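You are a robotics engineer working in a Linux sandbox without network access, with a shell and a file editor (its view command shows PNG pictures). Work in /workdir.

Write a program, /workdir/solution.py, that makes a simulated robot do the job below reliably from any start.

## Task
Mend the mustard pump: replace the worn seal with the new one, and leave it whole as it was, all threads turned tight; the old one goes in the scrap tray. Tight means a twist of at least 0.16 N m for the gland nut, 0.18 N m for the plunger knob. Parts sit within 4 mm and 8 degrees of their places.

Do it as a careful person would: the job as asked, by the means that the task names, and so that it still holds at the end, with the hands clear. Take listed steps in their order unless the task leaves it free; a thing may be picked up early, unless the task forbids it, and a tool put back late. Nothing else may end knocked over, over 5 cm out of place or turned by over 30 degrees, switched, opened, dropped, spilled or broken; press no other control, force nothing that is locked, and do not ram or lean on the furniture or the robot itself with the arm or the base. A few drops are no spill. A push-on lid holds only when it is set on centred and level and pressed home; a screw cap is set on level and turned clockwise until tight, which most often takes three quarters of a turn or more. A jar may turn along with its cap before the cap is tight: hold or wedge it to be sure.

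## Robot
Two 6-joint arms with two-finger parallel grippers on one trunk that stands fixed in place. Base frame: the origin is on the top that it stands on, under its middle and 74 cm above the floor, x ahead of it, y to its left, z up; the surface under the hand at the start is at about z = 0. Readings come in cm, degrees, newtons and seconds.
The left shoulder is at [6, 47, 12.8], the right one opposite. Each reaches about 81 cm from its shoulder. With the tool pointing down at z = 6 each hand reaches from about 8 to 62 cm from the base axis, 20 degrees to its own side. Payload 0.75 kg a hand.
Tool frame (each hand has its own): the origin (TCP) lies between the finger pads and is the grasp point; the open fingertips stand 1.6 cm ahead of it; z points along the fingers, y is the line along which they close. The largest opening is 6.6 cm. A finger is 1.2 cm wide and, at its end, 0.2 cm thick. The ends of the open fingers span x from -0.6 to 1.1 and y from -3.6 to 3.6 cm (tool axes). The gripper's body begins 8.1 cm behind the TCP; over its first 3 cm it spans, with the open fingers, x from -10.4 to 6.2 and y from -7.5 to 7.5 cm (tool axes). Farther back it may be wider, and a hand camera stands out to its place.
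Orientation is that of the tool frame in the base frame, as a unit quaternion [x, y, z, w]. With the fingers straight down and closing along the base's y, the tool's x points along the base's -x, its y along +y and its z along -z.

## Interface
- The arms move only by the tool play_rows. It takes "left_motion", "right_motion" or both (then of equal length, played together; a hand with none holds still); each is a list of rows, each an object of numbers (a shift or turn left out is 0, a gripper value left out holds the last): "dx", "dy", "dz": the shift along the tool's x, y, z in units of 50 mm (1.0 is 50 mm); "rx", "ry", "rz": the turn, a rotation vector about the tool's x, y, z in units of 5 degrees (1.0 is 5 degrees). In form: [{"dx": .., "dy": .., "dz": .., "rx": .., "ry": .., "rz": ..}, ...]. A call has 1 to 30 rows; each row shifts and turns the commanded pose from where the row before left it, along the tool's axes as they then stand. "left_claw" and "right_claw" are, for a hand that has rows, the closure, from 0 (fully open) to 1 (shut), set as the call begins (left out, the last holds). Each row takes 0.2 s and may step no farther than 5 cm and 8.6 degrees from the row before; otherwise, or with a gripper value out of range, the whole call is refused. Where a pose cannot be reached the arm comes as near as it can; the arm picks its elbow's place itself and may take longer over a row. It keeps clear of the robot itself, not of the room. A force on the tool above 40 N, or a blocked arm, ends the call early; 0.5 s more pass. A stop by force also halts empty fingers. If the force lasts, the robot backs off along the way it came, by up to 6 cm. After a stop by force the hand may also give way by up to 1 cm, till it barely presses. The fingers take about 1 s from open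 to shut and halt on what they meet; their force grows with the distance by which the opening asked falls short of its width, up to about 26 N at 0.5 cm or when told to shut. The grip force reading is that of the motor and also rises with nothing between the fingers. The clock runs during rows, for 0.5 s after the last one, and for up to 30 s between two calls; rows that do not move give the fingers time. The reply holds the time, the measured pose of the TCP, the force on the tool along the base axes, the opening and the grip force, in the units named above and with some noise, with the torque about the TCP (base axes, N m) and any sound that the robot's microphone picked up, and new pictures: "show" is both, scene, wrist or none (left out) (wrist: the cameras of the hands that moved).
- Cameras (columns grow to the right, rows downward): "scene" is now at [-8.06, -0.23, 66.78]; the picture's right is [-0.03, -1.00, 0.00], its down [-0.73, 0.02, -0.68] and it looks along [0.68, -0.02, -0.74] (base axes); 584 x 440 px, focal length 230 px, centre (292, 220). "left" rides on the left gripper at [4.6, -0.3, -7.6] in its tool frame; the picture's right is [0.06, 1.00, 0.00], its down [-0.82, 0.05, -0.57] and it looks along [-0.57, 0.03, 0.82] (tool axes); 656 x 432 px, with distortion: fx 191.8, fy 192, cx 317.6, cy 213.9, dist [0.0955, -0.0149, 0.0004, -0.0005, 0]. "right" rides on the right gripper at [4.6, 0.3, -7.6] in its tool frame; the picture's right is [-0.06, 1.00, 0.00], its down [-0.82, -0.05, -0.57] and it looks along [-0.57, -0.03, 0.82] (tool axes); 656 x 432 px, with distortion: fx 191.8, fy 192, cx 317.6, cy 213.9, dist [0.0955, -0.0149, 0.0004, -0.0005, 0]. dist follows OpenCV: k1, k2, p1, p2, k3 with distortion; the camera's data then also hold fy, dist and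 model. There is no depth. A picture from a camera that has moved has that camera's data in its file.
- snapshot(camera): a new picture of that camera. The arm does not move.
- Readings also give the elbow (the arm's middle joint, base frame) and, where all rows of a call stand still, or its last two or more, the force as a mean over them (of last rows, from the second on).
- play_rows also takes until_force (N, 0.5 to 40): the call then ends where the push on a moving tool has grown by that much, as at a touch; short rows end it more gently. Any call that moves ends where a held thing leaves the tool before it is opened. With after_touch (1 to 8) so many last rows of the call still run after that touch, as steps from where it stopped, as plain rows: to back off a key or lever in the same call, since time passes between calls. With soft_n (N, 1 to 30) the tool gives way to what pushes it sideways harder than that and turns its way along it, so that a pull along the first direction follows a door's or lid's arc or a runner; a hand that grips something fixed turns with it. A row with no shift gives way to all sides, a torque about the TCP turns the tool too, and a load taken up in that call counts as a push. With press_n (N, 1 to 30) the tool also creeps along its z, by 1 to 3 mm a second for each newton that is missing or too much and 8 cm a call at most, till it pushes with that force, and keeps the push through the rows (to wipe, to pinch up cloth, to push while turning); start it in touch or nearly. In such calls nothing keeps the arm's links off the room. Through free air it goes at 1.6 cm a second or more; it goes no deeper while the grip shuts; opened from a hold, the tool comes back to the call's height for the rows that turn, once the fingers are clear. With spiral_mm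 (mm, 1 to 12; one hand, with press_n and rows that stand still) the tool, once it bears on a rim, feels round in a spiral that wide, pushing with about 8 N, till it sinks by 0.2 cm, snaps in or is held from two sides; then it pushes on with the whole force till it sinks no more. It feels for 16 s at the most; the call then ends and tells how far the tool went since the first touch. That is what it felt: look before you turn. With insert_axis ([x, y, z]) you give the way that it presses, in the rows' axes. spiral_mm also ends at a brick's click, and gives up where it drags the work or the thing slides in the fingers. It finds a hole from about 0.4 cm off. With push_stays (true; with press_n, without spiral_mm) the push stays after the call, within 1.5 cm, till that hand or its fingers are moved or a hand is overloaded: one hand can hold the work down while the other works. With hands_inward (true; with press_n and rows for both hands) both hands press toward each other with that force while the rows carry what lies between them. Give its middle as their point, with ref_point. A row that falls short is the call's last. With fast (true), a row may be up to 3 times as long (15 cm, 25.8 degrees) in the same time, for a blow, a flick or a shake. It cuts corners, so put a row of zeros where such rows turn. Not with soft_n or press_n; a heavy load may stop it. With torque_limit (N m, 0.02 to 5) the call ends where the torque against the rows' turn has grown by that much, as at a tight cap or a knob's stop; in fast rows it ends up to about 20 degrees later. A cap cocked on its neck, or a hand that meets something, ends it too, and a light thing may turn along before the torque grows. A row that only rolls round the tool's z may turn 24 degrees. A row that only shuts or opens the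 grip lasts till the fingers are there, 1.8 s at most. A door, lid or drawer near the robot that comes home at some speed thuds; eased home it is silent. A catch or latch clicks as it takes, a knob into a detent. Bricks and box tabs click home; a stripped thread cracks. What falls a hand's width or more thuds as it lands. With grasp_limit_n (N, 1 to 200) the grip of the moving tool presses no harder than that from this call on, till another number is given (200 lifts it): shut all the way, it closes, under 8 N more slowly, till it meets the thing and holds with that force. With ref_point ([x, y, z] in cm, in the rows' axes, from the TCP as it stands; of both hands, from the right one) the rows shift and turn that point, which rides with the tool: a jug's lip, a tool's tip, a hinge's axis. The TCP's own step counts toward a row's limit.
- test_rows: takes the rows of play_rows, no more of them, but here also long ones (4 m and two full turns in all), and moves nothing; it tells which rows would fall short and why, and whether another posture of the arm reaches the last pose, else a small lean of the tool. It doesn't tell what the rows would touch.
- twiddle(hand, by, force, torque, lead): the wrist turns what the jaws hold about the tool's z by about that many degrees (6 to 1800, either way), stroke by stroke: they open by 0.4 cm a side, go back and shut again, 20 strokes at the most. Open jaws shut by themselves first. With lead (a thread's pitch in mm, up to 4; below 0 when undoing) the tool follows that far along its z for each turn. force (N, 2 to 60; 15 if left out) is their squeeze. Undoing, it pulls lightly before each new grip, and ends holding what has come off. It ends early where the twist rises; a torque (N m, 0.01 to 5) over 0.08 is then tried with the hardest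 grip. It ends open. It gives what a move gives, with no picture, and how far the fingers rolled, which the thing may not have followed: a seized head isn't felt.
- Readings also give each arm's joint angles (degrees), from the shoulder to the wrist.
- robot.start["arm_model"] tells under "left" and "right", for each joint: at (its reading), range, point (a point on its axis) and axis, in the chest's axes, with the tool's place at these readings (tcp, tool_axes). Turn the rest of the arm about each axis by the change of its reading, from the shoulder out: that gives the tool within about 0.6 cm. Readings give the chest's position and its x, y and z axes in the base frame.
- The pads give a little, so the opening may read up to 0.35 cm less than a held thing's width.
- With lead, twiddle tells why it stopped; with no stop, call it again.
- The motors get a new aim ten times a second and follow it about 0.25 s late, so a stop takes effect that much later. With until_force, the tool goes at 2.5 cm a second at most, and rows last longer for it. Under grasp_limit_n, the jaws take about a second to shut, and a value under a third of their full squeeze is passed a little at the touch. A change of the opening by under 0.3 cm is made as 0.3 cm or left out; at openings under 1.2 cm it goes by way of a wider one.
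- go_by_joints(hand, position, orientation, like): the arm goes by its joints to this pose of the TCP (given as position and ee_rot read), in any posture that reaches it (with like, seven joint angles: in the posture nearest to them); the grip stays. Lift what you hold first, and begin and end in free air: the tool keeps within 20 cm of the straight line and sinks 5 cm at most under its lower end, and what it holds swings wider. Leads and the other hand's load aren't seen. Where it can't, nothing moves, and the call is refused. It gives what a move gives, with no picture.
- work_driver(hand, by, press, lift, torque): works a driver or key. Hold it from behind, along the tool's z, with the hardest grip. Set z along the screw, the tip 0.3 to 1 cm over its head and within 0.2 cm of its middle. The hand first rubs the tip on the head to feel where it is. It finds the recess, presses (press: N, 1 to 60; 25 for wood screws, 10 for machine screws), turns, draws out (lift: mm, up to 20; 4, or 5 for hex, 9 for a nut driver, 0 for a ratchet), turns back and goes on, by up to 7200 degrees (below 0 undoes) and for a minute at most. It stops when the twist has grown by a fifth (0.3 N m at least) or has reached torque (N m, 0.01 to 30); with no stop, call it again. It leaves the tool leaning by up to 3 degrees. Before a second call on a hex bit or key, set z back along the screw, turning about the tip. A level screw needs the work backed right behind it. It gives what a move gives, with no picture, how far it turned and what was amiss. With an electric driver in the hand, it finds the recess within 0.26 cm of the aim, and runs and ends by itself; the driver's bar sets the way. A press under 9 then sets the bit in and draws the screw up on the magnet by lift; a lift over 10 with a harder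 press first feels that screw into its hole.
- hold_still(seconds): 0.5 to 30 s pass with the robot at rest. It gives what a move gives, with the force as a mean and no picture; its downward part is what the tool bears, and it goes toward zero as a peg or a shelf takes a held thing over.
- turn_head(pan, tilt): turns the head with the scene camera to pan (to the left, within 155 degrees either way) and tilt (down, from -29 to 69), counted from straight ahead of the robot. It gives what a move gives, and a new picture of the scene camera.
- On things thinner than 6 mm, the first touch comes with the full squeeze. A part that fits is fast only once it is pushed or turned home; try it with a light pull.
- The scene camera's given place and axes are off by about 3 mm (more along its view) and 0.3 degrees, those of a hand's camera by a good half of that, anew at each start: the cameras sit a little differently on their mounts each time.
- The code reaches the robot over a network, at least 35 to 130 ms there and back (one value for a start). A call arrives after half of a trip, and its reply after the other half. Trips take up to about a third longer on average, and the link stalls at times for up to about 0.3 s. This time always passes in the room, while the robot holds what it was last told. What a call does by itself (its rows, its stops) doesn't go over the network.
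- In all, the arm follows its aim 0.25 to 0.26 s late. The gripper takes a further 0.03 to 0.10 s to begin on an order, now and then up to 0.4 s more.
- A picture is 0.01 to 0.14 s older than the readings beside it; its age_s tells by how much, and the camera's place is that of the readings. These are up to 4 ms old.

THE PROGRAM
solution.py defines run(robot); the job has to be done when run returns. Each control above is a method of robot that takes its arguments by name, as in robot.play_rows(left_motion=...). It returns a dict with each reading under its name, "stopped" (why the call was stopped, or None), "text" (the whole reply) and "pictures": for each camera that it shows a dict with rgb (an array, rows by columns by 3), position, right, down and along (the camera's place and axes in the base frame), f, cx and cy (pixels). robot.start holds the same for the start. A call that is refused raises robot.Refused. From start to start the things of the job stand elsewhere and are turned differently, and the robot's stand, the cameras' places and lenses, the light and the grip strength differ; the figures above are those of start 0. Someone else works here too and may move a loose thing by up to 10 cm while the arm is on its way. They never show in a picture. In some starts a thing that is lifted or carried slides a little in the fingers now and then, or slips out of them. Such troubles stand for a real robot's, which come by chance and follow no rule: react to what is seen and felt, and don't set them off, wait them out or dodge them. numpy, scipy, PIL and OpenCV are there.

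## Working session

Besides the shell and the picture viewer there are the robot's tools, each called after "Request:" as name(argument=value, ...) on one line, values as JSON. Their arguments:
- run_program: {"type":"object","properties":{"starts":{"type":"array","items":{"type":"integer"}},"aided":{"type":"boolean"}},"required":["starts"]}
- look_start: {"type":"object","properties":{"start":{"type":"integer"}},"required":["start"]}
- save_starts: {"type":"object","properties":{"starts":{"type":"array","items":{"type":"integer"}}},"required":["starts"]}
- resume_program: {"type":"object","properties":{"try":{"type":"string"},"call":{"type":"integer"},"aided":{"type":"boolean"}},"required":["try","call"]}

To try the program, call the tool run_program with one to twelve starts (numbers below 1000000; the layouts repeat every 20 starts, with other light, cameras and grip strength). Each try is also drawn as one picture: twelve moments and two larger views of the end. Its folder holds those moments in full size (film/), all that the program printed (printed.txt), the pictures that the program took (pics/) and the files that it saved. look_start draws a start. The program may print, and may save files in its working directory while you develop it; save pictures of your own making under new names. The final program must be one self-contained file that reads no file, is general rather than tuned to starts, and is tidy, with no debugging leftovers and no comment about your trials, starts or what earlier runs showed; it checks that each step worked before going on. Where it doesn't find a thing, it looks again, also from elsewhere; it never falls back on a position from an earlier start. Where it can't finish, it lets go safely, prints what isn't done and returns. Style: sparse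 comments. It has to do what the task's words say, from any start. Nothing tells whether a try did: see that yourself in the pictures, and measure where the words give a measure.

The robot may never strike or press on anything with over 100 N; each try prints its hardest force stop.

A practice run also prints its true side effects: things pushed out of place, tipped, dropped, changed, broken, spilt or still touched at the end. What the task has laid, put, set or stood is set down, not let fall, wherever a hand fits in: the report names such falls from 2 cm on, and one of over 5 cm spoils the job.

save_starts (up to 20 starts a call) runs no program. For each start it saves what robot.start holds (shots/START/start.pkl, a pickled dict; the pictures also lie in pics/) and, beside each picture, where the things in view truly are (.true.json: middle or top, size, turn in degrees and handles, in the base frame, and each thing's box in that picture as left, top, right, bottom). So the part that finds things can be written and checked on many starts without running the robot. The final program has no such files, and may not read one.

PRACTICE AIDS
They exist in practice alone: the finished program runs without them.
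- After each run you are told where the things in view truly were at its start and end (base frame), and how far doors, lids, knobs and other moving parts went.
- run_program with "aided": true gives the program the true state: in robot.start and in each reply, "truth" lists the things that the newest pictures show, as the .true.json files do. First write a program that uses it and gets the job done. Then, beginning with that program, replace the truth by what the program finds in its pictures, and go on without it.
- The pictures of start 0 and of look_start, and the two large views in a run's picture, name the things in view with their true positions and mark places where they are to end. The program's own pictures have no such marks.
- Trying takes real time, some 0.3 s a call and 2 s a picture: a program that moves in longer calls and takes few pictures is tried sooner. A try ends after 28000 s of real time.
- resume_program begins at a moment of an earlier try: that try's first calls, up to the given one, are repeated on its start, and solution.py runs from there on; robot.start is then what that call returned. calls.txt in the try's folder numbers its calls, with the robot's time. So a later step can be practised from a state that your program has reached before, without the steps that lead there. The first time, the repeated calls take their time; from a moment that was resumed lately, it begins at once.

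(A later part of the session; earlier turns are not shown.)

```bash
cd /workdir && ls -la . dev runs && cat dev/base.py
```

```text
.:
total 36
drwxr-xr-x  7 agent agent 4096 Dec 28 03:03 .
drwxr-xr-x 22 root  root  4096 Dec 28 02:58 ..
drwxr-xr-x  2 agent agent 4096 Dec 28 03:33 dev
drwxr-xr-x  2 agent agent 4096 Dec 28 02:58 pics
drwxr-xr-x 17 agent agent 4096 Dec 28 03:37 runs
drwxr-xr-x 22 agent agent 4096 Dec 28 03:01 shots
-rw-r--r--  1 agent agent 7701 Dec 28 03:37 solution.py
drwxr-xr-x  3 agent agent 4096 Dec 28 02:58 start0

dev:
total 56
drwxr-xr-x 2 agent agent 4096 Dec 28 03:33 .
drwxr-xr-x 7 agent agent 4096 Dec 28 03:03 ..
-rw-r--r-- 1 agent agent 5733 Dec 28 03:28 base.py
-rw-r--r-- 1 agent agent 1222 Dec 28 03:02 e1.py
-rw-r--r-- 1 agent agent  743 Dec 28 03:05 e2.py
-rw-r--r-- 1 agent agent  688 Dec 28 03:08 e3.py
-rw-r--r-- 1 agent agent  707 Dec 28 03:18 e4.py
-rw-r--r-- 1 agent agent  820 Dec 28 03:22 e5.py
-rw-r--r-- 1 agent agent 1968 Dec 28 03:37 e6.py
-rw-r--r-- 1 agent agent  492 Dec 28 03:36 e7.py
-rw-r--r-- 1 agent agent 1191 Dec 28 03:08 kin.py
-rw-r--r-- 1 agent agent  825 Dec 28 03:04 mont.py
-rw-r--r-- 1 agent agent 1058 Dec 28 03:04 vis.py

runs:
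total 68
drwxr-xr-x 17 agent agent 4096 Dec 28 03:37 .
drwxr-xr-x  7 agent agent 4096 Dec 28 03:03 ..
drwxr-xr-x  4 agent agent 4096 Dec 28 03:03 002_start0
drwxr-xr-x  4 agent agent 4096 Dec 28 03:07 003_start0
drwxr-xr-x  4 agent agent 4096 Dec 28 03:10 004_start0
drwxr-xr-x  4 agent agent 4096 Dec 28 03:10 004_start8
drwxr-xr-x  4 agent agent 4096 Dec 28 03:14 005_start0
drwxr-xr-x  4 agent agent 4096 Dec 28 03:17 006_start0
drwxr-xr-x  4 agent agent 4096 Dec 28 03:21 007_start0
drwxr-xr-x  4 agent agent 4096 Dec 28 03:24 008_start0
drwxr-xr-x  4 agent agent 4096 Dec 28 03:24 008_start11
drwxr-xr-x  4 agent agent 4096 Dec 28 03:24 008_start8
drwxr-xr-x  4 agent agent 4096 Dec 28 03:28 009_start0
drwxr-xr-x  4 agent agent 4096 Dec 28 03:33 010_start0
drwxr-xr-x  4 agent agent 4096 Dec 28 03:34 011_start0
drwxr-xr-x  4 agent agent 4096 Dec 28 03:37 012_start0
drwxr-xr-x  4 agent agent 4096 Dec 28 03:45 013_start3
import numpy as np, cv2, pickle, os, time
from scipy.spatial.transform import Rotation as Rot
np.set_printoptions(precision=2, suppress=True, linewidth=150)
DOWN = np.array([[-1.,0,0],[0,1,0],[0,0,-1]])
def rot(v): return cv2.Rodrigues(np.radians(np.asarray(v,float)))[0]
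def rotvec(R): return Rot.from_matrix(R).as_rotvec(degrees=True)
def rz(d): return rot([0,0,d])
def ry(d): return rot([0,d,0])
def rx(d): return rot([d,0,0])
LOG=[]
STD=('time_s','left_','right_','chest','head','left joints','right joints','stops so far')
def extra(r): return ' | '.join(l for l in r['text'].split('\n') if not l.startswith(STD))
JOINTS=[0,1,3,4,5,6]
PLAY=np.array([0.17,0.85,0.45,0.22,0.3,0.3])
class Kin:
    def __init__(s,start,side):
        if 'arm_model' not in start: start=pickle.load(open('/workdir/shots/0/start.pkl','rb'))
        m=start['arm_model'][side]; k=JOINTS
        o=np.array([0,0,12.8])
        s.q0=np.array(m['at'])[k]; s.lim=np.array(m['range'])[k]
        s.pt=np.array(m['point'])[k]+o; a=np.array(m['axis'])[k]; s.ax=a/np.linalg.norm(a,axis=1)[:,None]
        s.p0=np.array(m['tcp'])+o; s.R0=Rot.from_matrix(np.array(m['tool_axes']).T).as_matrix()
    def fk(s,q):
        R=np.eye(3);t=np.zeros(3);P=[];A=[]
        for i in range(6):
            P.append(R@s.pt[i]+t);A.append(R@s.ax[i])
            Q=rot(s.ax[i]*(q[i]-s.q0[i]))
            t=t+R@(s.pt[i]-Q@s.pt[i]);R=R@Q
        p=R@s.p0+t;A=np.array(A)
        return p,R@s.R0,np.vstack([np.cross(A,p-np.array(P)).T*np.pi/180,A.T])
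    def ik(s,p,R,q):
        q=np.array(q,float)
        for i in range(40):
            pp,RR,J=s.fk(q);e=np.r_[p-pp,rotvec(R@RR.T)]
            if np.abs(e).max()<2e-3:break
            d=np.linalg.solve(J.T@J+1e-4*np.eye(6),J.T@e);q+=d*min(1,15/np.abs(d).max())
        return q
    def ik5(s,p,z,roll,q):
        q=np.array(q,float);q[5]=roll
        for i in range(40):
            pp,RR,J=s.fk(q);e=np.r_[p-pp,RR[:,:2].T@np.degrees(np.cross(RR[:,2],z))]
            if np.abs(e).max()<2e-3:break
            J=np.vstack([J[:3],RR[:,:2].T@J[3:]])[:,:5]
            d=np.linalg.solve(J.T@J+1e-4*np.eye(5),J.T@e);q[:5]+=d*min(1,15/np.abs(d).max())
        return q
def row(a,b):
    t=a[1].T@(b[0]-a[0])/5;v=rotvec(a[1].T@b[1])/5
    return dict(zip(('dx','dy','dz','rx','ry','rz'),map(float,np.r_[t,v])))
class Arm:
    def __init__(s, robot, side):
        s.robot, s.side = robot, side
        s.K=Kin(robot.start,side); s.lag=np.zeros(6)
        s.take(robot.start)
    def take(s, r):
        s.r=r
        s.p=np.array(r[s.side+'_position'],float)
        q=np.array(r[s.side+'_joint angles'])[JOINTS]
        p,R,J=s.K.fk(q)
        W=np.array([100,100,100,15,15,15.])
        e=np.r_[s.p-p,rotvec(Rot.from_quat(r[s.side+'_ee_rot']).as_matrix()@R.T)]
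        s.q=q+np.linalg.solve((J.T*W**2)@J+900*np.eye(6),(J.T*W**2)@e)
        s.p,s.R,s.J=s.K.fk(s.q)
        s.f=np.array(r[s.side+'_force']); s.w=r[s.side+'_grip_width']
        LOG.append(r)
        return r
    def play(s, rows, claw=None, **kw):
        a={s.side+'_motion':rows}
        if claw is not None: a[s.side+'_claw']=claw
        return s.take(s.robot.play_rows(**a,**kw))
    def follow(s,qs,claw=None,still=0,**kw):
        lag=s.lag.copy();cs=[s.q+lag];anchor=s.q.copy()
        for q in qs:
            d=q-anchor;go=np.abs(d)>0.3*PLAY
            lag=np.where(go,PLAY*np.sign(d),lag);anchor=np.where(go,q,anchor)
            cs.append(q+lag)
        P=[s.K.fk(c)[:2] for c in cs]
        rows=[row(a,b) for a,b in zip(P,P[1:])]+[{'dx':0.}]*still
        while len(rows)>30:
            s.play(rows[:30],claw); rows=rows[30:]
        r=s.play(rows,claw,**kw)
        s.lag=np.clip(cs[-1]-s.q,-1.5*PLAY,1.5*PLAY)
        if r['stopped']: s.lag*=0
        return r
    def move(s, p, R=None, step=2.5, ang=6, quiet=False, roll=None, **kw):
        p=np.array(p,float); R=s.R if R is None else R
        z0,z1=s.R[:,2],R[:,2]
        tilt=np.degrees(np.arccos(np.clip(z0@z1,-1,1)))
        def path(n,roll):
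            qs=[];q=s.q
            for t in np.arange(1,n+1)/n:
                z=z0+(z1-z0)*t
                q=s.K.ik5(s.p+(p-s.p)*t,z/np.linalg.norm(z),s.q[5]+(roll-s.q[5])*t,q);qs.append(q)
            return qs
        n=max(1,int(np.ceil(max(np.linalg.norm(p-s.p)/step,tilt/ang))))
        if roll is None:
            q=path(n,s.q[5])[-1];_,R1,J=s.K.fk(q)
            roll=(q[5]+rotvec(R@R1.T)@J[3:,5]+180)%360-180
        R1=s.K.fk(path(n,roll)[-1])[1]
        n=max(n,int(np.ceil((abs(roll-s.q[5])+abs(path(n,roll)[-1][0]-s.q[0])+tilt)/7)))
        r=s.follow(path(n,roll),**kw)
        if not quiet: s.say('err %s rot %s'%(s.p-p,rotvec(s.R@R1.T)))
        return r
    def go(s,p,R,tol=0.1,n=4,show=None,**kw):
        for i in range(n):
            s.move(p,R,quiet=True,**kw)
            if np.linalg.norm(s.p-p)<tol: break
        s.say('go%d err %s rot %s'%(i,s.p-p,rotvec(s.R@R.T)))
        if show: s.snap()
    def snap(s,show='wrist'):
        r=s.play([{'dx':0.}],show=show); print('   pic log',len(LOG)-1); return r
    def grip(s,c,**kw):
        s.play([{'dx':0.}]*2,claw=c,**kw); s.say('grip')
    def say(s,t=''):
        print(len(LOG)-1,s.side[0],'t',s.r['time_s'],'p',s.p,t,'F',s.f,'w',s.w,s.r[s.side+'_grasp_force'],extra(s.r))
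    def truth(s,*names):
        for t in s.r.get('truth',[]):
            if 'centre' in t and any(n in t['name'] for n in names): print('      ',t['name'],t['centre'],'yaw',t['yaw'],'tilt',t['tilt'],t['foot_top_z'])
    def T(s,name): return [t for r in LOG[::-1] for t in r.get('truth',[]) if 'centre' in t and name in t['name']][0]
def dump():
    pickle.dump(LOG,open('log.pkl','wb'))
_F=open('dbg.txt','w',buffering=1)
def print(*a): _F.write(' '.join(str(x) for x in a)+'\n')
```

```bash
cd /workdir && cat dev/e6.py dev/vis.py dev/mont.py && cat shots/0/pics/000_scene.true.json | head -c 4000
```

```text
def side_look(A,B,c,zs):
    B.take(LOG[-1])
    B.move([c[0],c[1]+22,24],rx(-45)@DOWN@rz(-90),quiet=True)
    for y,z,a in zs:
        B.move([c[0],c[1]+y,z],rx(-a)@DOWN@rz(-90),show='wrist');print('side',B.r['left_joint angles'])
    B.move([c[0],c[1]+22,24],rx(-45)@DOWN@rz(-90),quiet=True)
    A.take(LOG[-1])
def undo(A,name,n,z0,deg=300):
    for i in range(n):
        A.grip(1,grasp_limit_n=20)
        A.play([dict(rz=-4.)]*(deg//20),soft_n=2);A.lag*=0
        A.say('turn');A.truth(name,'pump')
        if i==n-1: break
        A.grip(0.15)
        t=A.T(name)
        A.play([dict(rz=4.)]*(deg//20))
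        A.go(np.array(t['centre'])+[0,0,z0],DOWN,n=2,roll=150)
def park(A,xy,z,name):
    A.move([A.p[0]-1,A.p[1]-8,A.p[2]],DOWN,roll=A.q[5],step=1)
    A.move([*xy,22],DOWN)
    A.go([*xy,z+1],DOWN,n=1,show=1)
    A.go([*xy,z],DOWN,n=2)
    A.grip(0.);A.snap()
    A.move([*xy,6],DOWN,show='wrist');A.truth(name)
    A.move([xy[0]-5,xy[1],6],DOWN,show='wrist')
    A.move([*xy,25],DOWN,quiet=True)
def over(A,name,z,roll):
    c=np.array(A.T(name)['centre'])*[1,1,0]
    A.move(c+[0,-8,25],DOWN,roll=roll)
    A.go(c+[0,0,24],DOWN,show=1,roll=roll,n=2)
    A.go(c+[0,0,z],DOWN,show=1,roll=roll,step=1)
    return c
def run(robot):
    A=Arm(robot,'right');B=Arm(robot,'left')
    c=over(A,'knob',20.8,60)
    for x in np.arange(-1.2,1.7,.4):
        A.go(c+[0,0,20.8]-A.R[:,0]*x,DOWN,roll=60,n=3)
        A.grip(1,grasp_limit_n=6);A.snap();print('OFFSET',x,A.w);A.grip(0.15)
    A.go(c+[0,0,20.8],DOWN,roll=150)
    undo(A,'knob',10,.4)
    A.move([*A.p[:2],24.5],step=.5,show='wrist');A.truth('knob','pump')
    park(A,(12,-14),1.8,'knob')
    c=over(A,'spring',17.1,60)
    A.grip(1,grasp_limit_n=10);A.snap()
    A.move([*A.p[:2],24.5],DOWN,roll=60,step=.5,show='wrist');A.truth('spring','pump')
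    park(A,(12,-20),1.9,'spring')
    side_look(A,B,c,[(5,19,75),(4,15,75)])
    c=over(A,'gland',13.8,150)
    undo(A,'gland',4,.4)
    A.snap()
    dump()
import numpy as np, cv2, pickle
from scipy.spatial.transform import Rotation as Rot
np.set_printoptions(precision=2, suppress=True, linewidth=160)
def camR(p): 
    R=np.stack([p['right'],p['down'],p['along']],1); u,s,v=np.linalg.svd(R); return u@v
def projc(p,Q):
    x=Q[...,0]/Q[...,2];y=Q[...,1]/Q[...,2]
    if 'dist' in p:
        k1,k2,p1,p2,k3=p['dist'];r2=x*x+y*y;g=1+k1*r2+k2*r2*r2+k3*r2**3
        x,y=x*g+2*p1*x*y+p2*(r2+2*x*x),y*g+p1*(r2+2*y*y)+2*p2*x*y
    return np.stack([p['f']*x+p['cx'],p.get('fy',p['f'])*y+p['cy']],-1)
def proj(p,P,R=None,t=None):
    R=camR(p) if R is None else R; t=p['position'] if t is None else t
    return projc(p,(np.asarray(P,float)-t)@R)
def circ(c,r,z,n=72):
    a=np.linspace(0,2*np.pi,n,endpoint=False); return np.stack([c[0]+r*np.cos(a),c[1]+r*np.sin(a),a*0+z],1)
def big(p,s): return cv2.resize(p['rgb'][...,::-1],None,fx=s,fy=s,interpolation=cv2.INTER_CUBIC)
def dots(im,uv,s,col=(0,255,0)):
    for u,v in uv:
        if abs(u)<2000 and abs(v)<2000: cv2.circle(im,(int((u+.5)*s),int((v+.5)*s)),1,col,-1)
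import sys, cv2, numpy as np
# mont.py out cols scale [x0,y0,x1,y1|all] files...
out,cols,sc,crop=sys.argv[1],int(sys.argv[2]),float(sys.argv[3]),sys.argv[4]
ims=[]
for f in sys.argv[5:]:
    a=cv2.imread(f)
    if crop!='all':
        x0,y0,x1,y1=map(int,crop.split(',')); a=a[y0:y1,x0:x1]
    a=cv2.resize(a,None,fx=sc,fy=sc,interpolation=cv2.INTER_CUBIC if sc>1 else cv2.INTER_AREA)
    t=f.split('/'); t=(t[1][:14]+' ' if len(t)>2 else '')+t[-1][:-4]
    cv2.putText(a,t,(3,14),0,0.45,(0,0,0),3);cv2.putText(a,t,(3,14),0,0.45,(0,255,0),1)
    ims.append(a)
h=max(i.shape[0] for i in ims);w=max(i.shape[1] for i in ims)
ims=[cv2.copyMakeBorder(i,0,h-i.shape[0],0,w-i.shape[1],0) for i in ims]
while len(ims)%cols: ims.append(ims[0]*0)
cv2.imwrite(out,np.vstack([np.hstack(ims[i:i+cols]) for i in range(0,len(ims),cols)]))
{"time_s": 0.0, "things": [{"name": "new seal", "centre": [36.1, -32.2, 0.5], "size": [2.7, 2.7, 1.0], "yaw": -52.0, "tilt": 0, "foot_top_z": [0.0, 1.0], "box": [376, 249, 385, 257]}, {"name": "return spring", "centre": [29.5, -3.0, 17.3], "size": [2.2, 2.1, 4.0], "yaw": -90.0, "tilt": 0, "foot_top_z": [15.3, 19.3], "box": [293, 241, 302, 247]}, {"name": "gland nut", "centre": [29.5, -3.0, 13.4], "size": [4.4, 4.4, 3.8], "yaw": -90.0, "tilt": 0, "foot_top_z": [11.5, 15.3], "box": [289, 240, 305, 259]}, {"name": "plunger knob", "centre": [29.5, -3.0, 20.4], "size": [4.2, 4.2, 2.1], "yaw": -90.0, "tilt": 0, "foot_top_z": [19.3, 21.4], "box": [290, 226, 306, 242]}, {"name": "scrap tray", "top": [26.5, 25.0, 0.4], "size": [13.6, 9.6], "yaw": -90.0}, {"name": "mustard pump", "centre": [27.3, -3.0, 10.4], "size": [12.0, 16.5, 20.8], "yaw": -90.0, "tilt": 0, "foot_top_z": [0.0, 20.8], "box": [277, 239, 318, 290]}, {"name": "peg board", "centre": [26.5, -27.0, 0.8], "size":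 [7.0, 7.0, 1.6], "yaw": -90.0, "tilt": 0, "foot_top_z": [0.0, 1.6], "box": [359, 268, 387, 290]}, {"name": "leaflet", "centre": [60.4, -23.6, 13.3], "size": [42.0, 19.3, 26.5], "yaw": -98.0, "tilt": 0, "foot_top_z": [0.0, 26.5], "box": [290, 137, 416, 226]}, {"name": "scrap tray", "centre": [26.5, 25.0, 1.3], "size": [15.0, 11.0, 2.5], "yaw": -90.0, "tilt": 0, "foot_top_z": [0.0, 2.5], "box": [176, 264, 233, 301]}]}
```

View /workdir/start0/pics/000_scene.png

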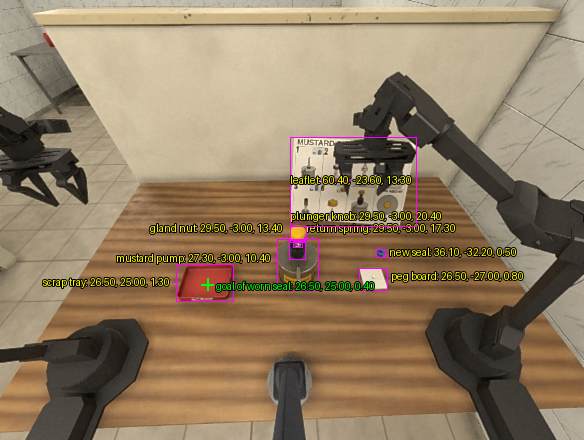

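```bash
cd /workdir && ls runs/013_start3/pics | grep png | head -50; head -60 runs/013_start3/dbg.txt; python3 dev/mont.py /tmp/m.png 2 1.0 all $(ls runs/013_start3/pics/*right.png | head -6)
```

```text
000_left.png
000_right.png
000_scene.png
004_right.png
010_right.png
016_right.png
024_right.png
031_right.png
038_right.png
045_right.png
051_right.png
058_right.png
065_right.png
142_right.png
149_right.png
153_right.png
154_right.png
155_right.png
161_right.png
166_right.png
169_right.png
170_right.png
174_right.png
179_right.png
180_right.png
181_right.png
185_left.png
186_left.png
192_right.png
197_right.png
220_right.png
2 r t 1.8 p [ 24.54 -16.08  24.73] err [ 0.04 -0.08 -0.27] rot [-0.5   0.15 -0.18] F [0.1 0.3 5.7] w 6.6 0.1 
4 r t 4.0 p [24.54 -7.79 23.63] go1 err [ 0.04  0.21 -0.37] rot [-0.51  0.36  4.71] F [ 5.7 10.   1.4] w 6.6 0.1 
   pic log 5
9 r t 8.5 p [24.42 -7.93 20.59] go3 err [-0.08  0.07 -0.21] rot [-0.22  0.07  4.61] F [4.3 8.  1.5] w 6.6 0.0 
   pic log 10
13 r t 11.7 p [23.26 -8.09 20.92] go2 err [-0.04  0.01  0.12] rot [ 0.16 -0.12  6.13] F [ 3.4  9.1 -0.1] w 6.6 0.0 
14 r t 15.3 p [23.49 -8.38 21.11] grip F [4.7 9.1 4.9] w 3.16 7.4 
   pic log 15
OFFSET -1.2 3.16
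16 r t 17.4 p [23.38 -8.33 21.12] grip F [ 0.  -0.8 -3.5] w 5.67 0.1 
19 r t 19.8 p [23.74 -7.93 20.52] go2 err [ 0.04  0.15 -0.28] rot [-0.19  0.03  5.67] F [ 2.3  3.9 -3.9] w 5.67 0.0 
20 r t 23.1 p [23.89 -8.27 20.75] grip F [-2.9 -6.4 -2.7] w 3.63 5.9 
   pic log 21
OFFSET -0.7999999999999999 3.63
22 r t 25.5 p [23.82 -8.29 20.73] grip F [1.4 1.6 2. ] w 5.61 0.1 
25 r t 27.9 p [24.13 -7.78 20.33] go2 err [ 0.02  0.25 -0.47] rot [-0.19  0.16  5.1 ] F [ 1.4  3.  -4.8] w 5.67 1.3 
26 r t 30.5 p [24.3  -8.07 20.55] grip F [-2.6 -6.3 -2.3] w 3.88 6.9 
   pic log 27
OFFSET -0.3999999999999999 3.88
28 r t 32.5 p [24.23 -7.9  20.73] grip F [-0.5 -1.5 -3.7] w 5.58 0.0 
31 r t 34.8 p [24.54 -7.98 20.8 ] go2 err [ 0.04  0.02 -0.  ] rot [0.19 0.09 4.98] F [-0.8 -2.  -5.1] w 5.58 0.1 
32 r t 37.2 p [24.9  -8.32 21.  ] grip F [1.8 1.8 1.7] w 4.15 7.7 
   pic log 33
OFFSET 2.220446049250313e-16 4.15
34 r t 39.2 p [24.92 -8.09 21.04] grip F [ 1.8  3.4 -0.9] w 5.67 0.1 
37 r t 41.6 p [24.86 -7.78 19.85] go2 err [-0.04  0.19 -0.95] rot [-0.93  0.56  4.34] F [ 3.8  8.8 -9.2] w 5.64 0.2 
38 r t 44.0 p [25.03 -8.03 20.02] grip F [ 2.6  3.8 -5.5] w 4.06 8.0 
   pic log 39
OFFSET 0.40000000000000013 4.06
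40 r t 46.8 p [24.94 -8.03 19.84] grip F [-0.8 -2.7 -3.6] w 5.67 0.0 
42 r t 48.4 p [25.27 -7.94 20.85] go1 err [-0.03  0.    0.06] rot [ 0.09 -0.13  3.52] F [-3.4 -9.8 -1.7] w 5.67 1.1 
43 r t 50.8 p [25.5  -8.18 20.81] grip F [ -6.4 -16.    0.2] w 4.19 7.1 
   pic log 44
OFFSET 0.8 4.19
45 r t 53.7 p [25.57 -8.39 20.8 ] grip F [-2.  -4.4 -1.6] w 5.58 0.0 
48 r t 56.0 p [25.62 -7.91 20.8 ] go2 err [-0.08  0.03 -0.  ] rot [0.33 0.12 3.18] F [ -6.2 -12.3  -6. ] w 5.64 2.3 
49 r t 58.4 p [25.8  -8.07 20.79] grip F [ 1.1 -1.8  4.5] w 4.22 5.2 
   pic log 50
OFFSET 1.2000000000000004 4.22
51 r t 60.9 p [25.77 -8.12 20.77] grip F [1.6 2.  1.4] w 5.61 0.1 
54 r t 63.3 p [25.99 -7.75 20.91] go2 err [-0.11  0.17  0.11] rot [0.46 0.06 2.93] F [ -5.9 -11.9  -0.5] w 5.7 3.1 
55 r t 65.7 p [26.26 -7.8  20.96] grip F [ -3.8 -11.2   0.1] w 4.22 8.0 
   pic log 56
OFFSET 1.6000000000000003 4.22
57 r t 69.0 p [26.4  -8.09 20.9 ] grip F [-1.1 -2.1 -1.5] w 5.61 0.1 
61 r t 74.9 p [25.05 -8.57 20.75] go3 err [ 0.55 -0.57 -0.05] rot [ -0.39  -0.06 -86.66] F [0.7 1.1 1.9] w 5.61 0.0 
62 r t 76.5 p [25.13 -8.82 20.66] grip F [-2.4 -4.   2.1] w 4.09 17.4 
63 r t 80.1 p [25.09 -8.76 20.57] turn F [3.5 8.4 9.1] w 4.0 18.0 
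       plunger knob [24.5, -8.1, 20.5] yaw -161.0 tilt 0 [19.4, 21.5]
       mustard pump [22.3, -8.1, 10.4] yaw -91.0 tilt 0 [0.0, 20.8]
64 r t 81.3 p [25.05 -8.77 20.48] grip F [2.6 5.7 3.9] w 5.61 0.1 
67 r t 86.6 p [24.46 -7.91 20.96] go1 err [-0.04  0.19  0.06] rot [  0.35   0.27 -85.32] F [1.8 3.7 3.1] w 5.61 0.1 
68 r t 88.2 p [25.05 -8.15 20.95] grip F [3.9 1.2 1. ] w 3.94 20.1 
69 r t 91.8 p [25.3  -8.26 21.16] turn F [-0.5 -4.9  0.3] w 3.91 18.3 
       plunger knob [24.0, -8.0, 20.9] yaw 130.0 tilt 4 [19.7, 22.1]
       mustard pump [22.4, -8.1, 10.6] yaw -73.0 tilt 4 [-0.5, 21.7]
70 r t 93.0 p [24.43 -7.93 21.06] grip F [0.9 1.6 2. ] w 5.58 0.0 
73 r t 98.3 p [24.82 -6.71 20.82] go1 err [-0.28  0.19 -0.18] rot [ -0.6   -0.34 -85.24] F [ 1.9  4.5 -2.6] w 5.61 0.2 
74 r t 100.1 p [25.41 -6.8  20.94] grip F [6.4 4.3 0.5] w 3.91 17.7 
75 r t 103.7 p [25.75 -7.04 22.04] turn F [4.7 3.  5.2] w 2.94 18.7 
```

View /tmp/m.png

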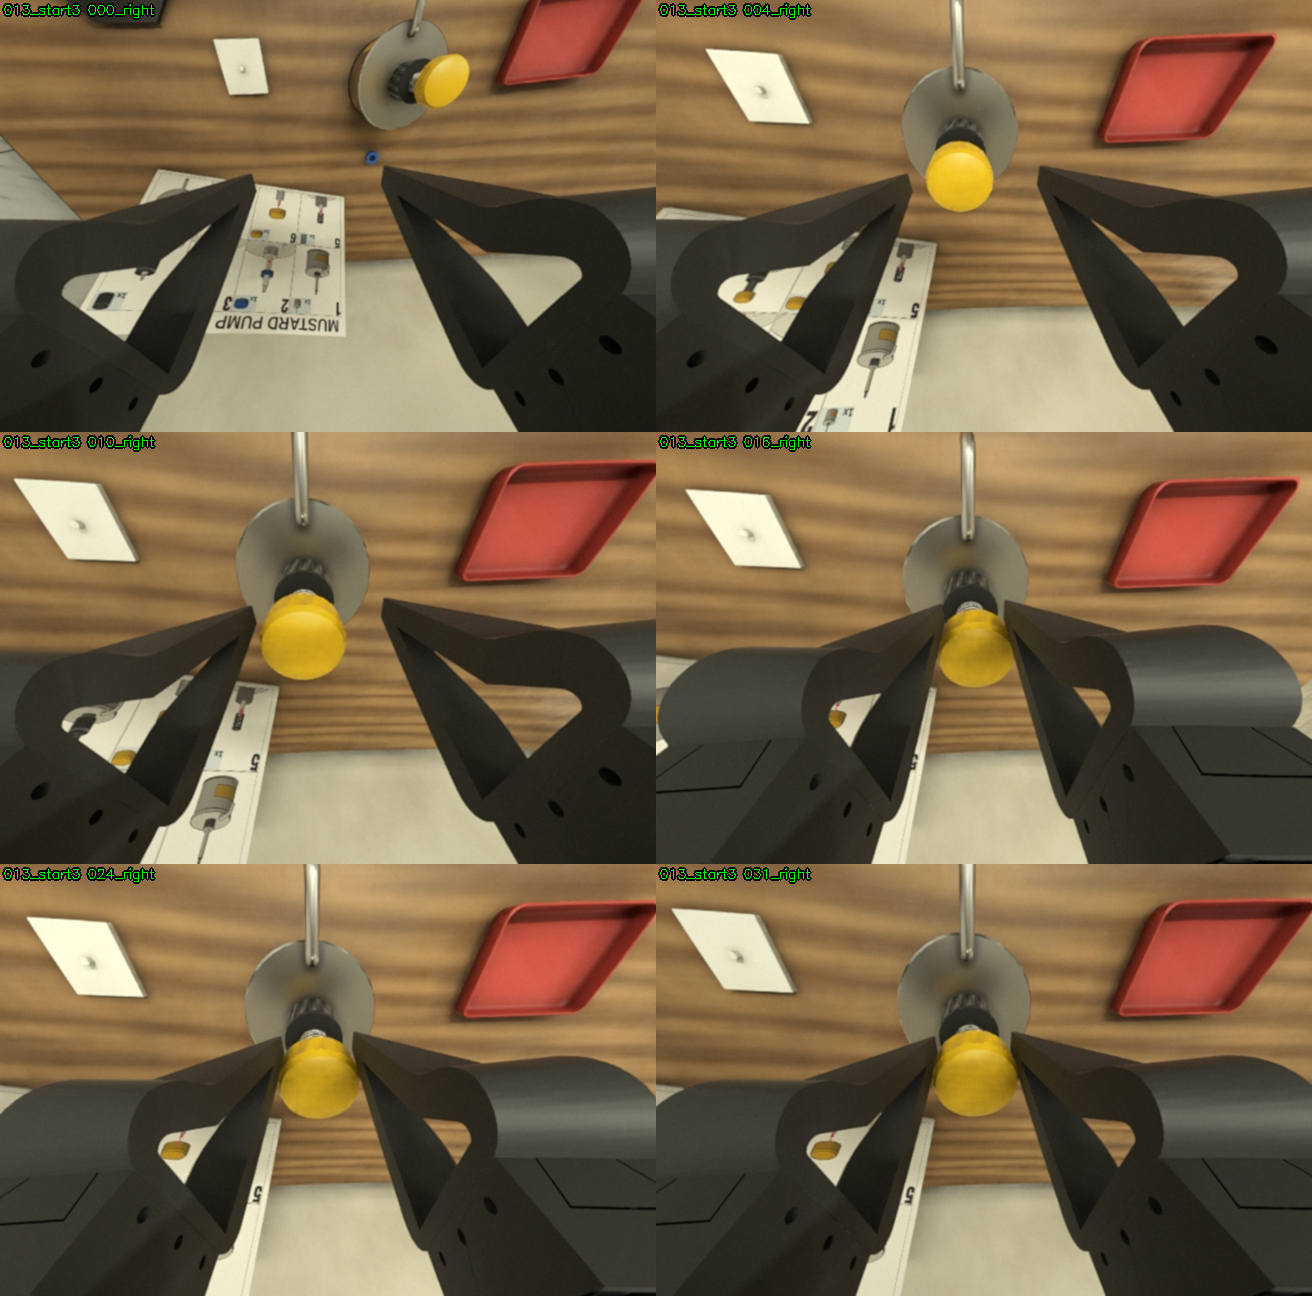

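```bash
cd /workdir && ls runs/009_start0/pics runs/010_start0/pics runs/011_start0/pics runs/012_start0/pics | grep -v json | tr '\n' ' '; python3 dev/mont.py /tmp/m.png 2 1.0 all $(ls runs/009_start0/pics/*left.png | tail -n +2| head -4)  $(ls runs/010_start0/pics/*left.png | tail -n +2| head -2)
```

```text
runs/009_start0/pics: 000_left.png 000_right.png 000_scene.png 002_left.png 004_left.png 086_right.png 090_right.png 095_right.png 096_right.png 099_left.png 101_left.png  runs/010_start0/pics: 087_right.png 093_right.png 098_right.png 099_right.png 103_left.png 104_left.png 113_right.png 119_right.png 121_right.png 122_right.png 127_right.png 132_right.png 133_right.png 136_left.png 137_left.png 147_right.png 150_right.png 175_right.png  runs/011_start0/pics: 088_right.png 116_right.png  runs/012_start0/pics: 088_right.png 091_right.png 093_right.png 096_right.png 098_right.png 101_right.png 103_right.png 105_right.png 107_right.png 
```

View /tmp/m.png

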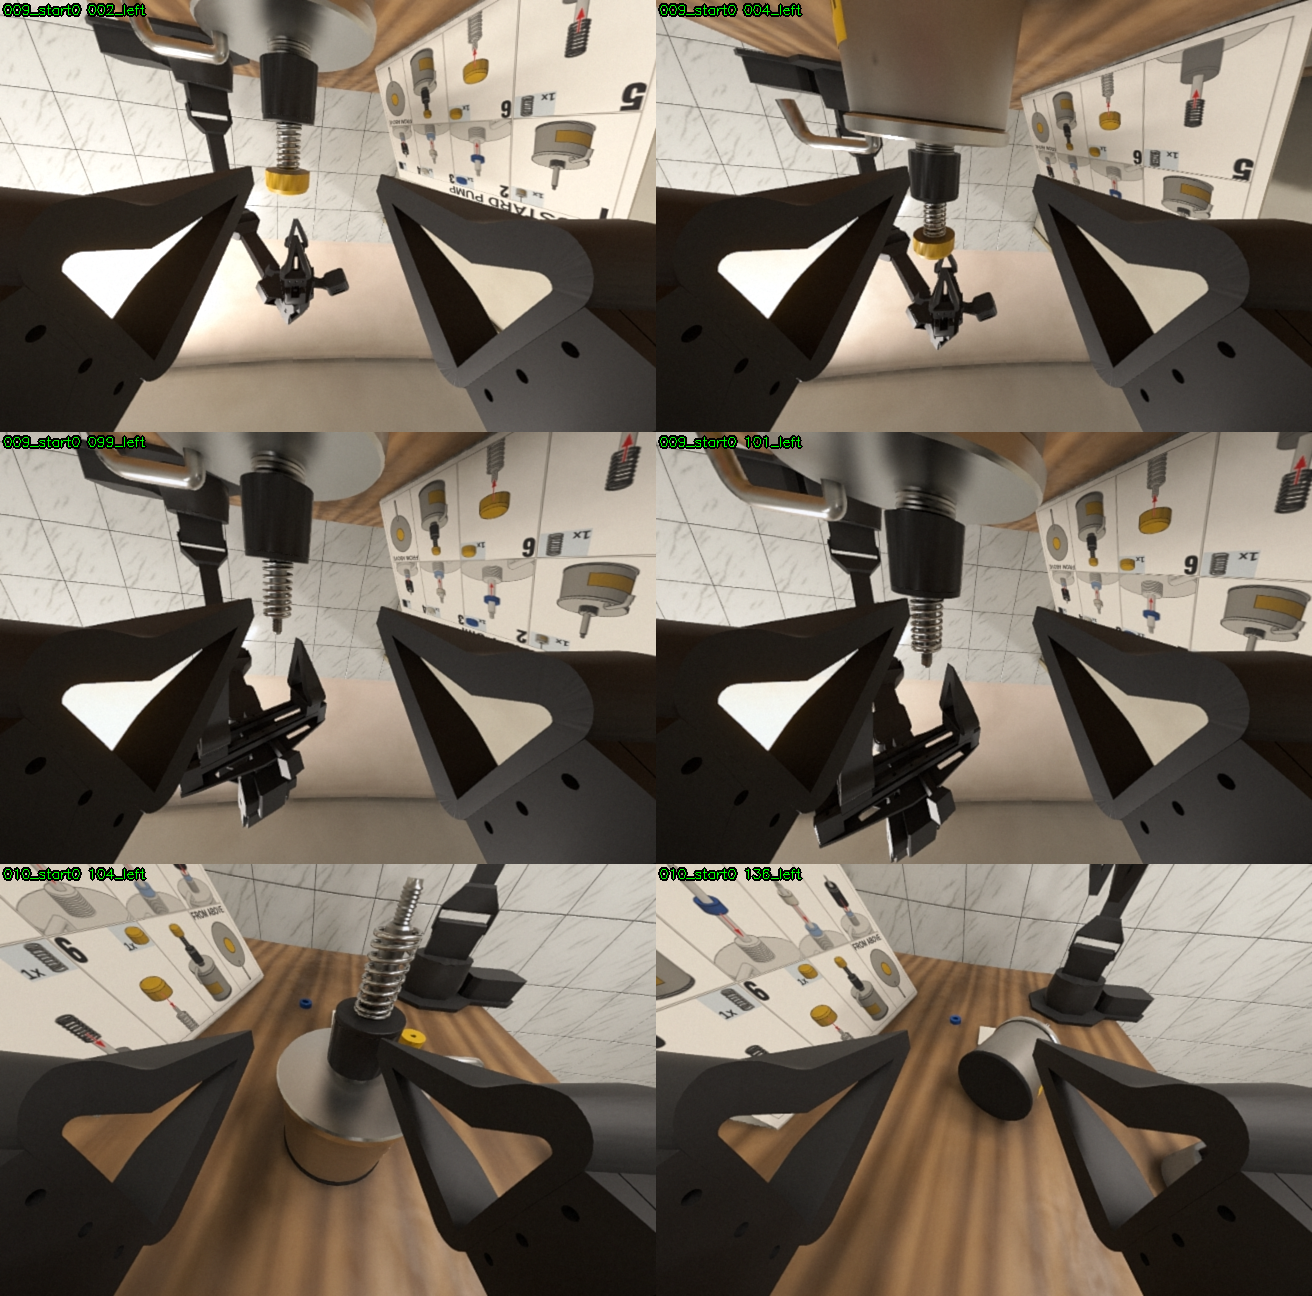

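```bash
cd /workdir && python3 dev/mont.py /tmp/m.png 4 0.55 all $(for i in $(seq 0 19); do echo shots/$i/pics/000_right.png; done)
```

```text
(no output)
```

View /tmp/m.png

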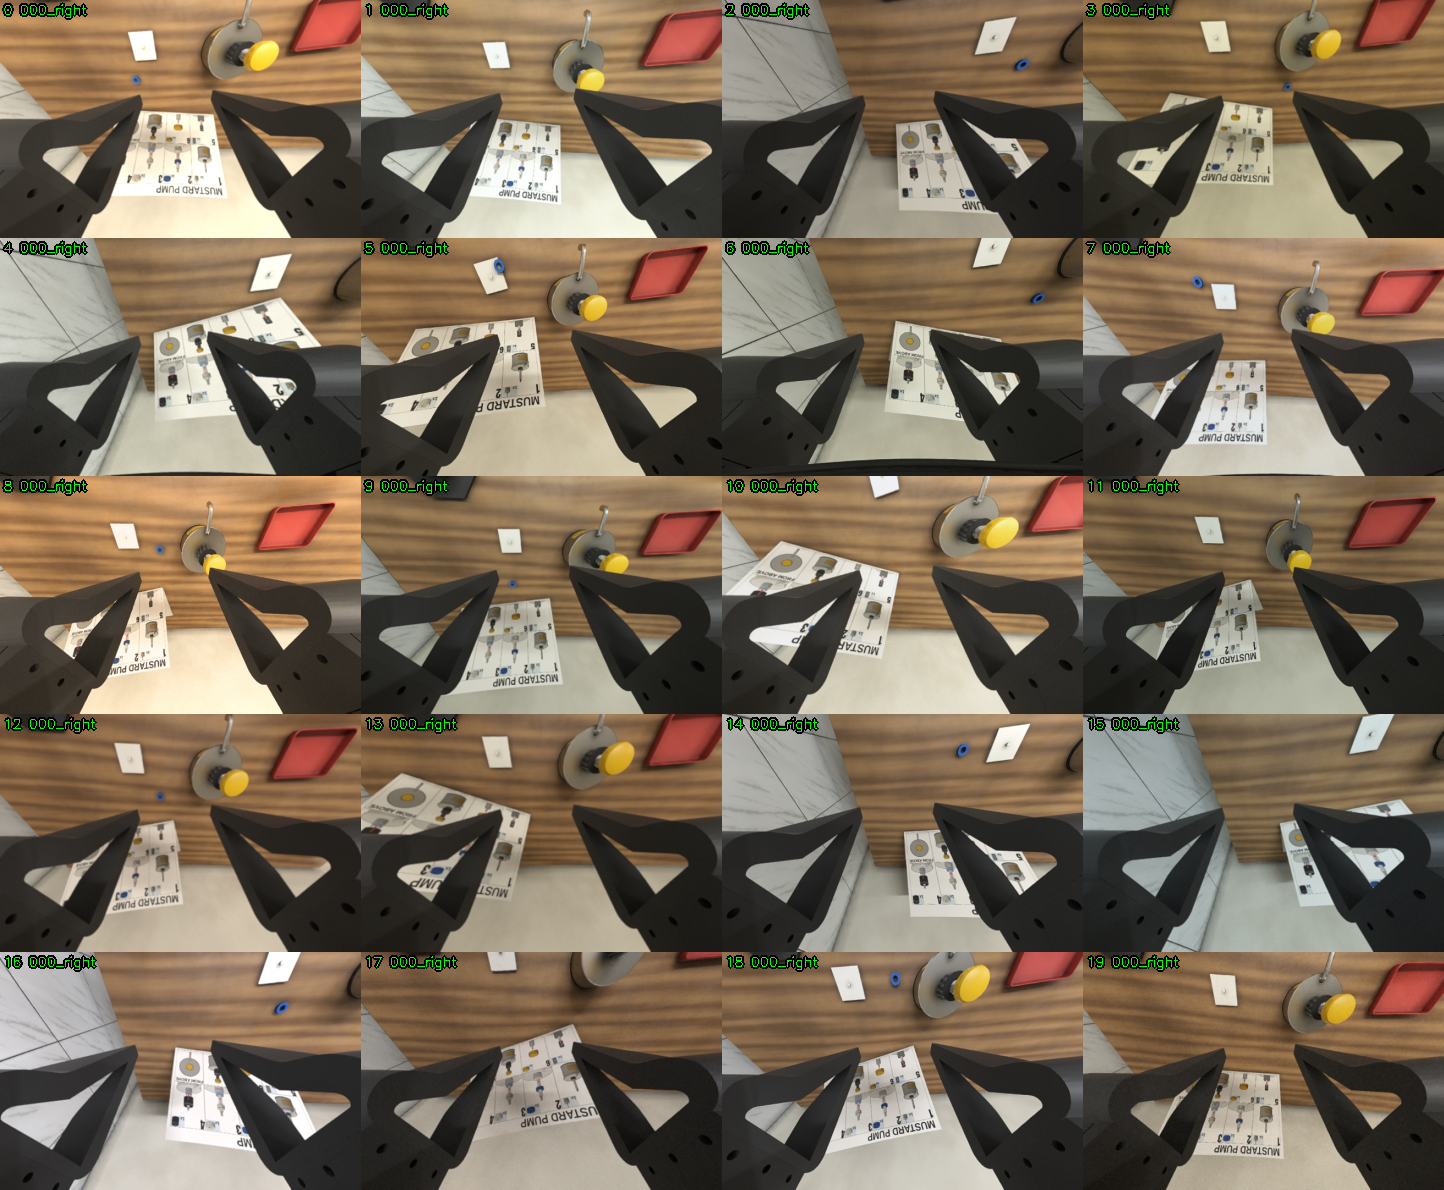

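```bash
cd /workdir && python3 - <<'E'
import cv2,numpy as np
def c(f,x,y,w,h,s): 
    a=cv2.imread(f)[y:y+h,x:x+w]; return cv2.resize(a,(w*s,h*s),interpolation=cv2.INTER_CUBIC)
a=c('runs/009_start0/pics/002_left.png',230,10,120,200,4)[::-1]
b=c('runs/013_start3/pics/010_right.png',225,55,160,200,4)
d=c('runs/010_start0/pics/104_left.png',320,5,120,200,4)
cv2.imwrite('/tmp/m.png',np.hstack([a,b,d]))
E
```

```text
(no output)
```

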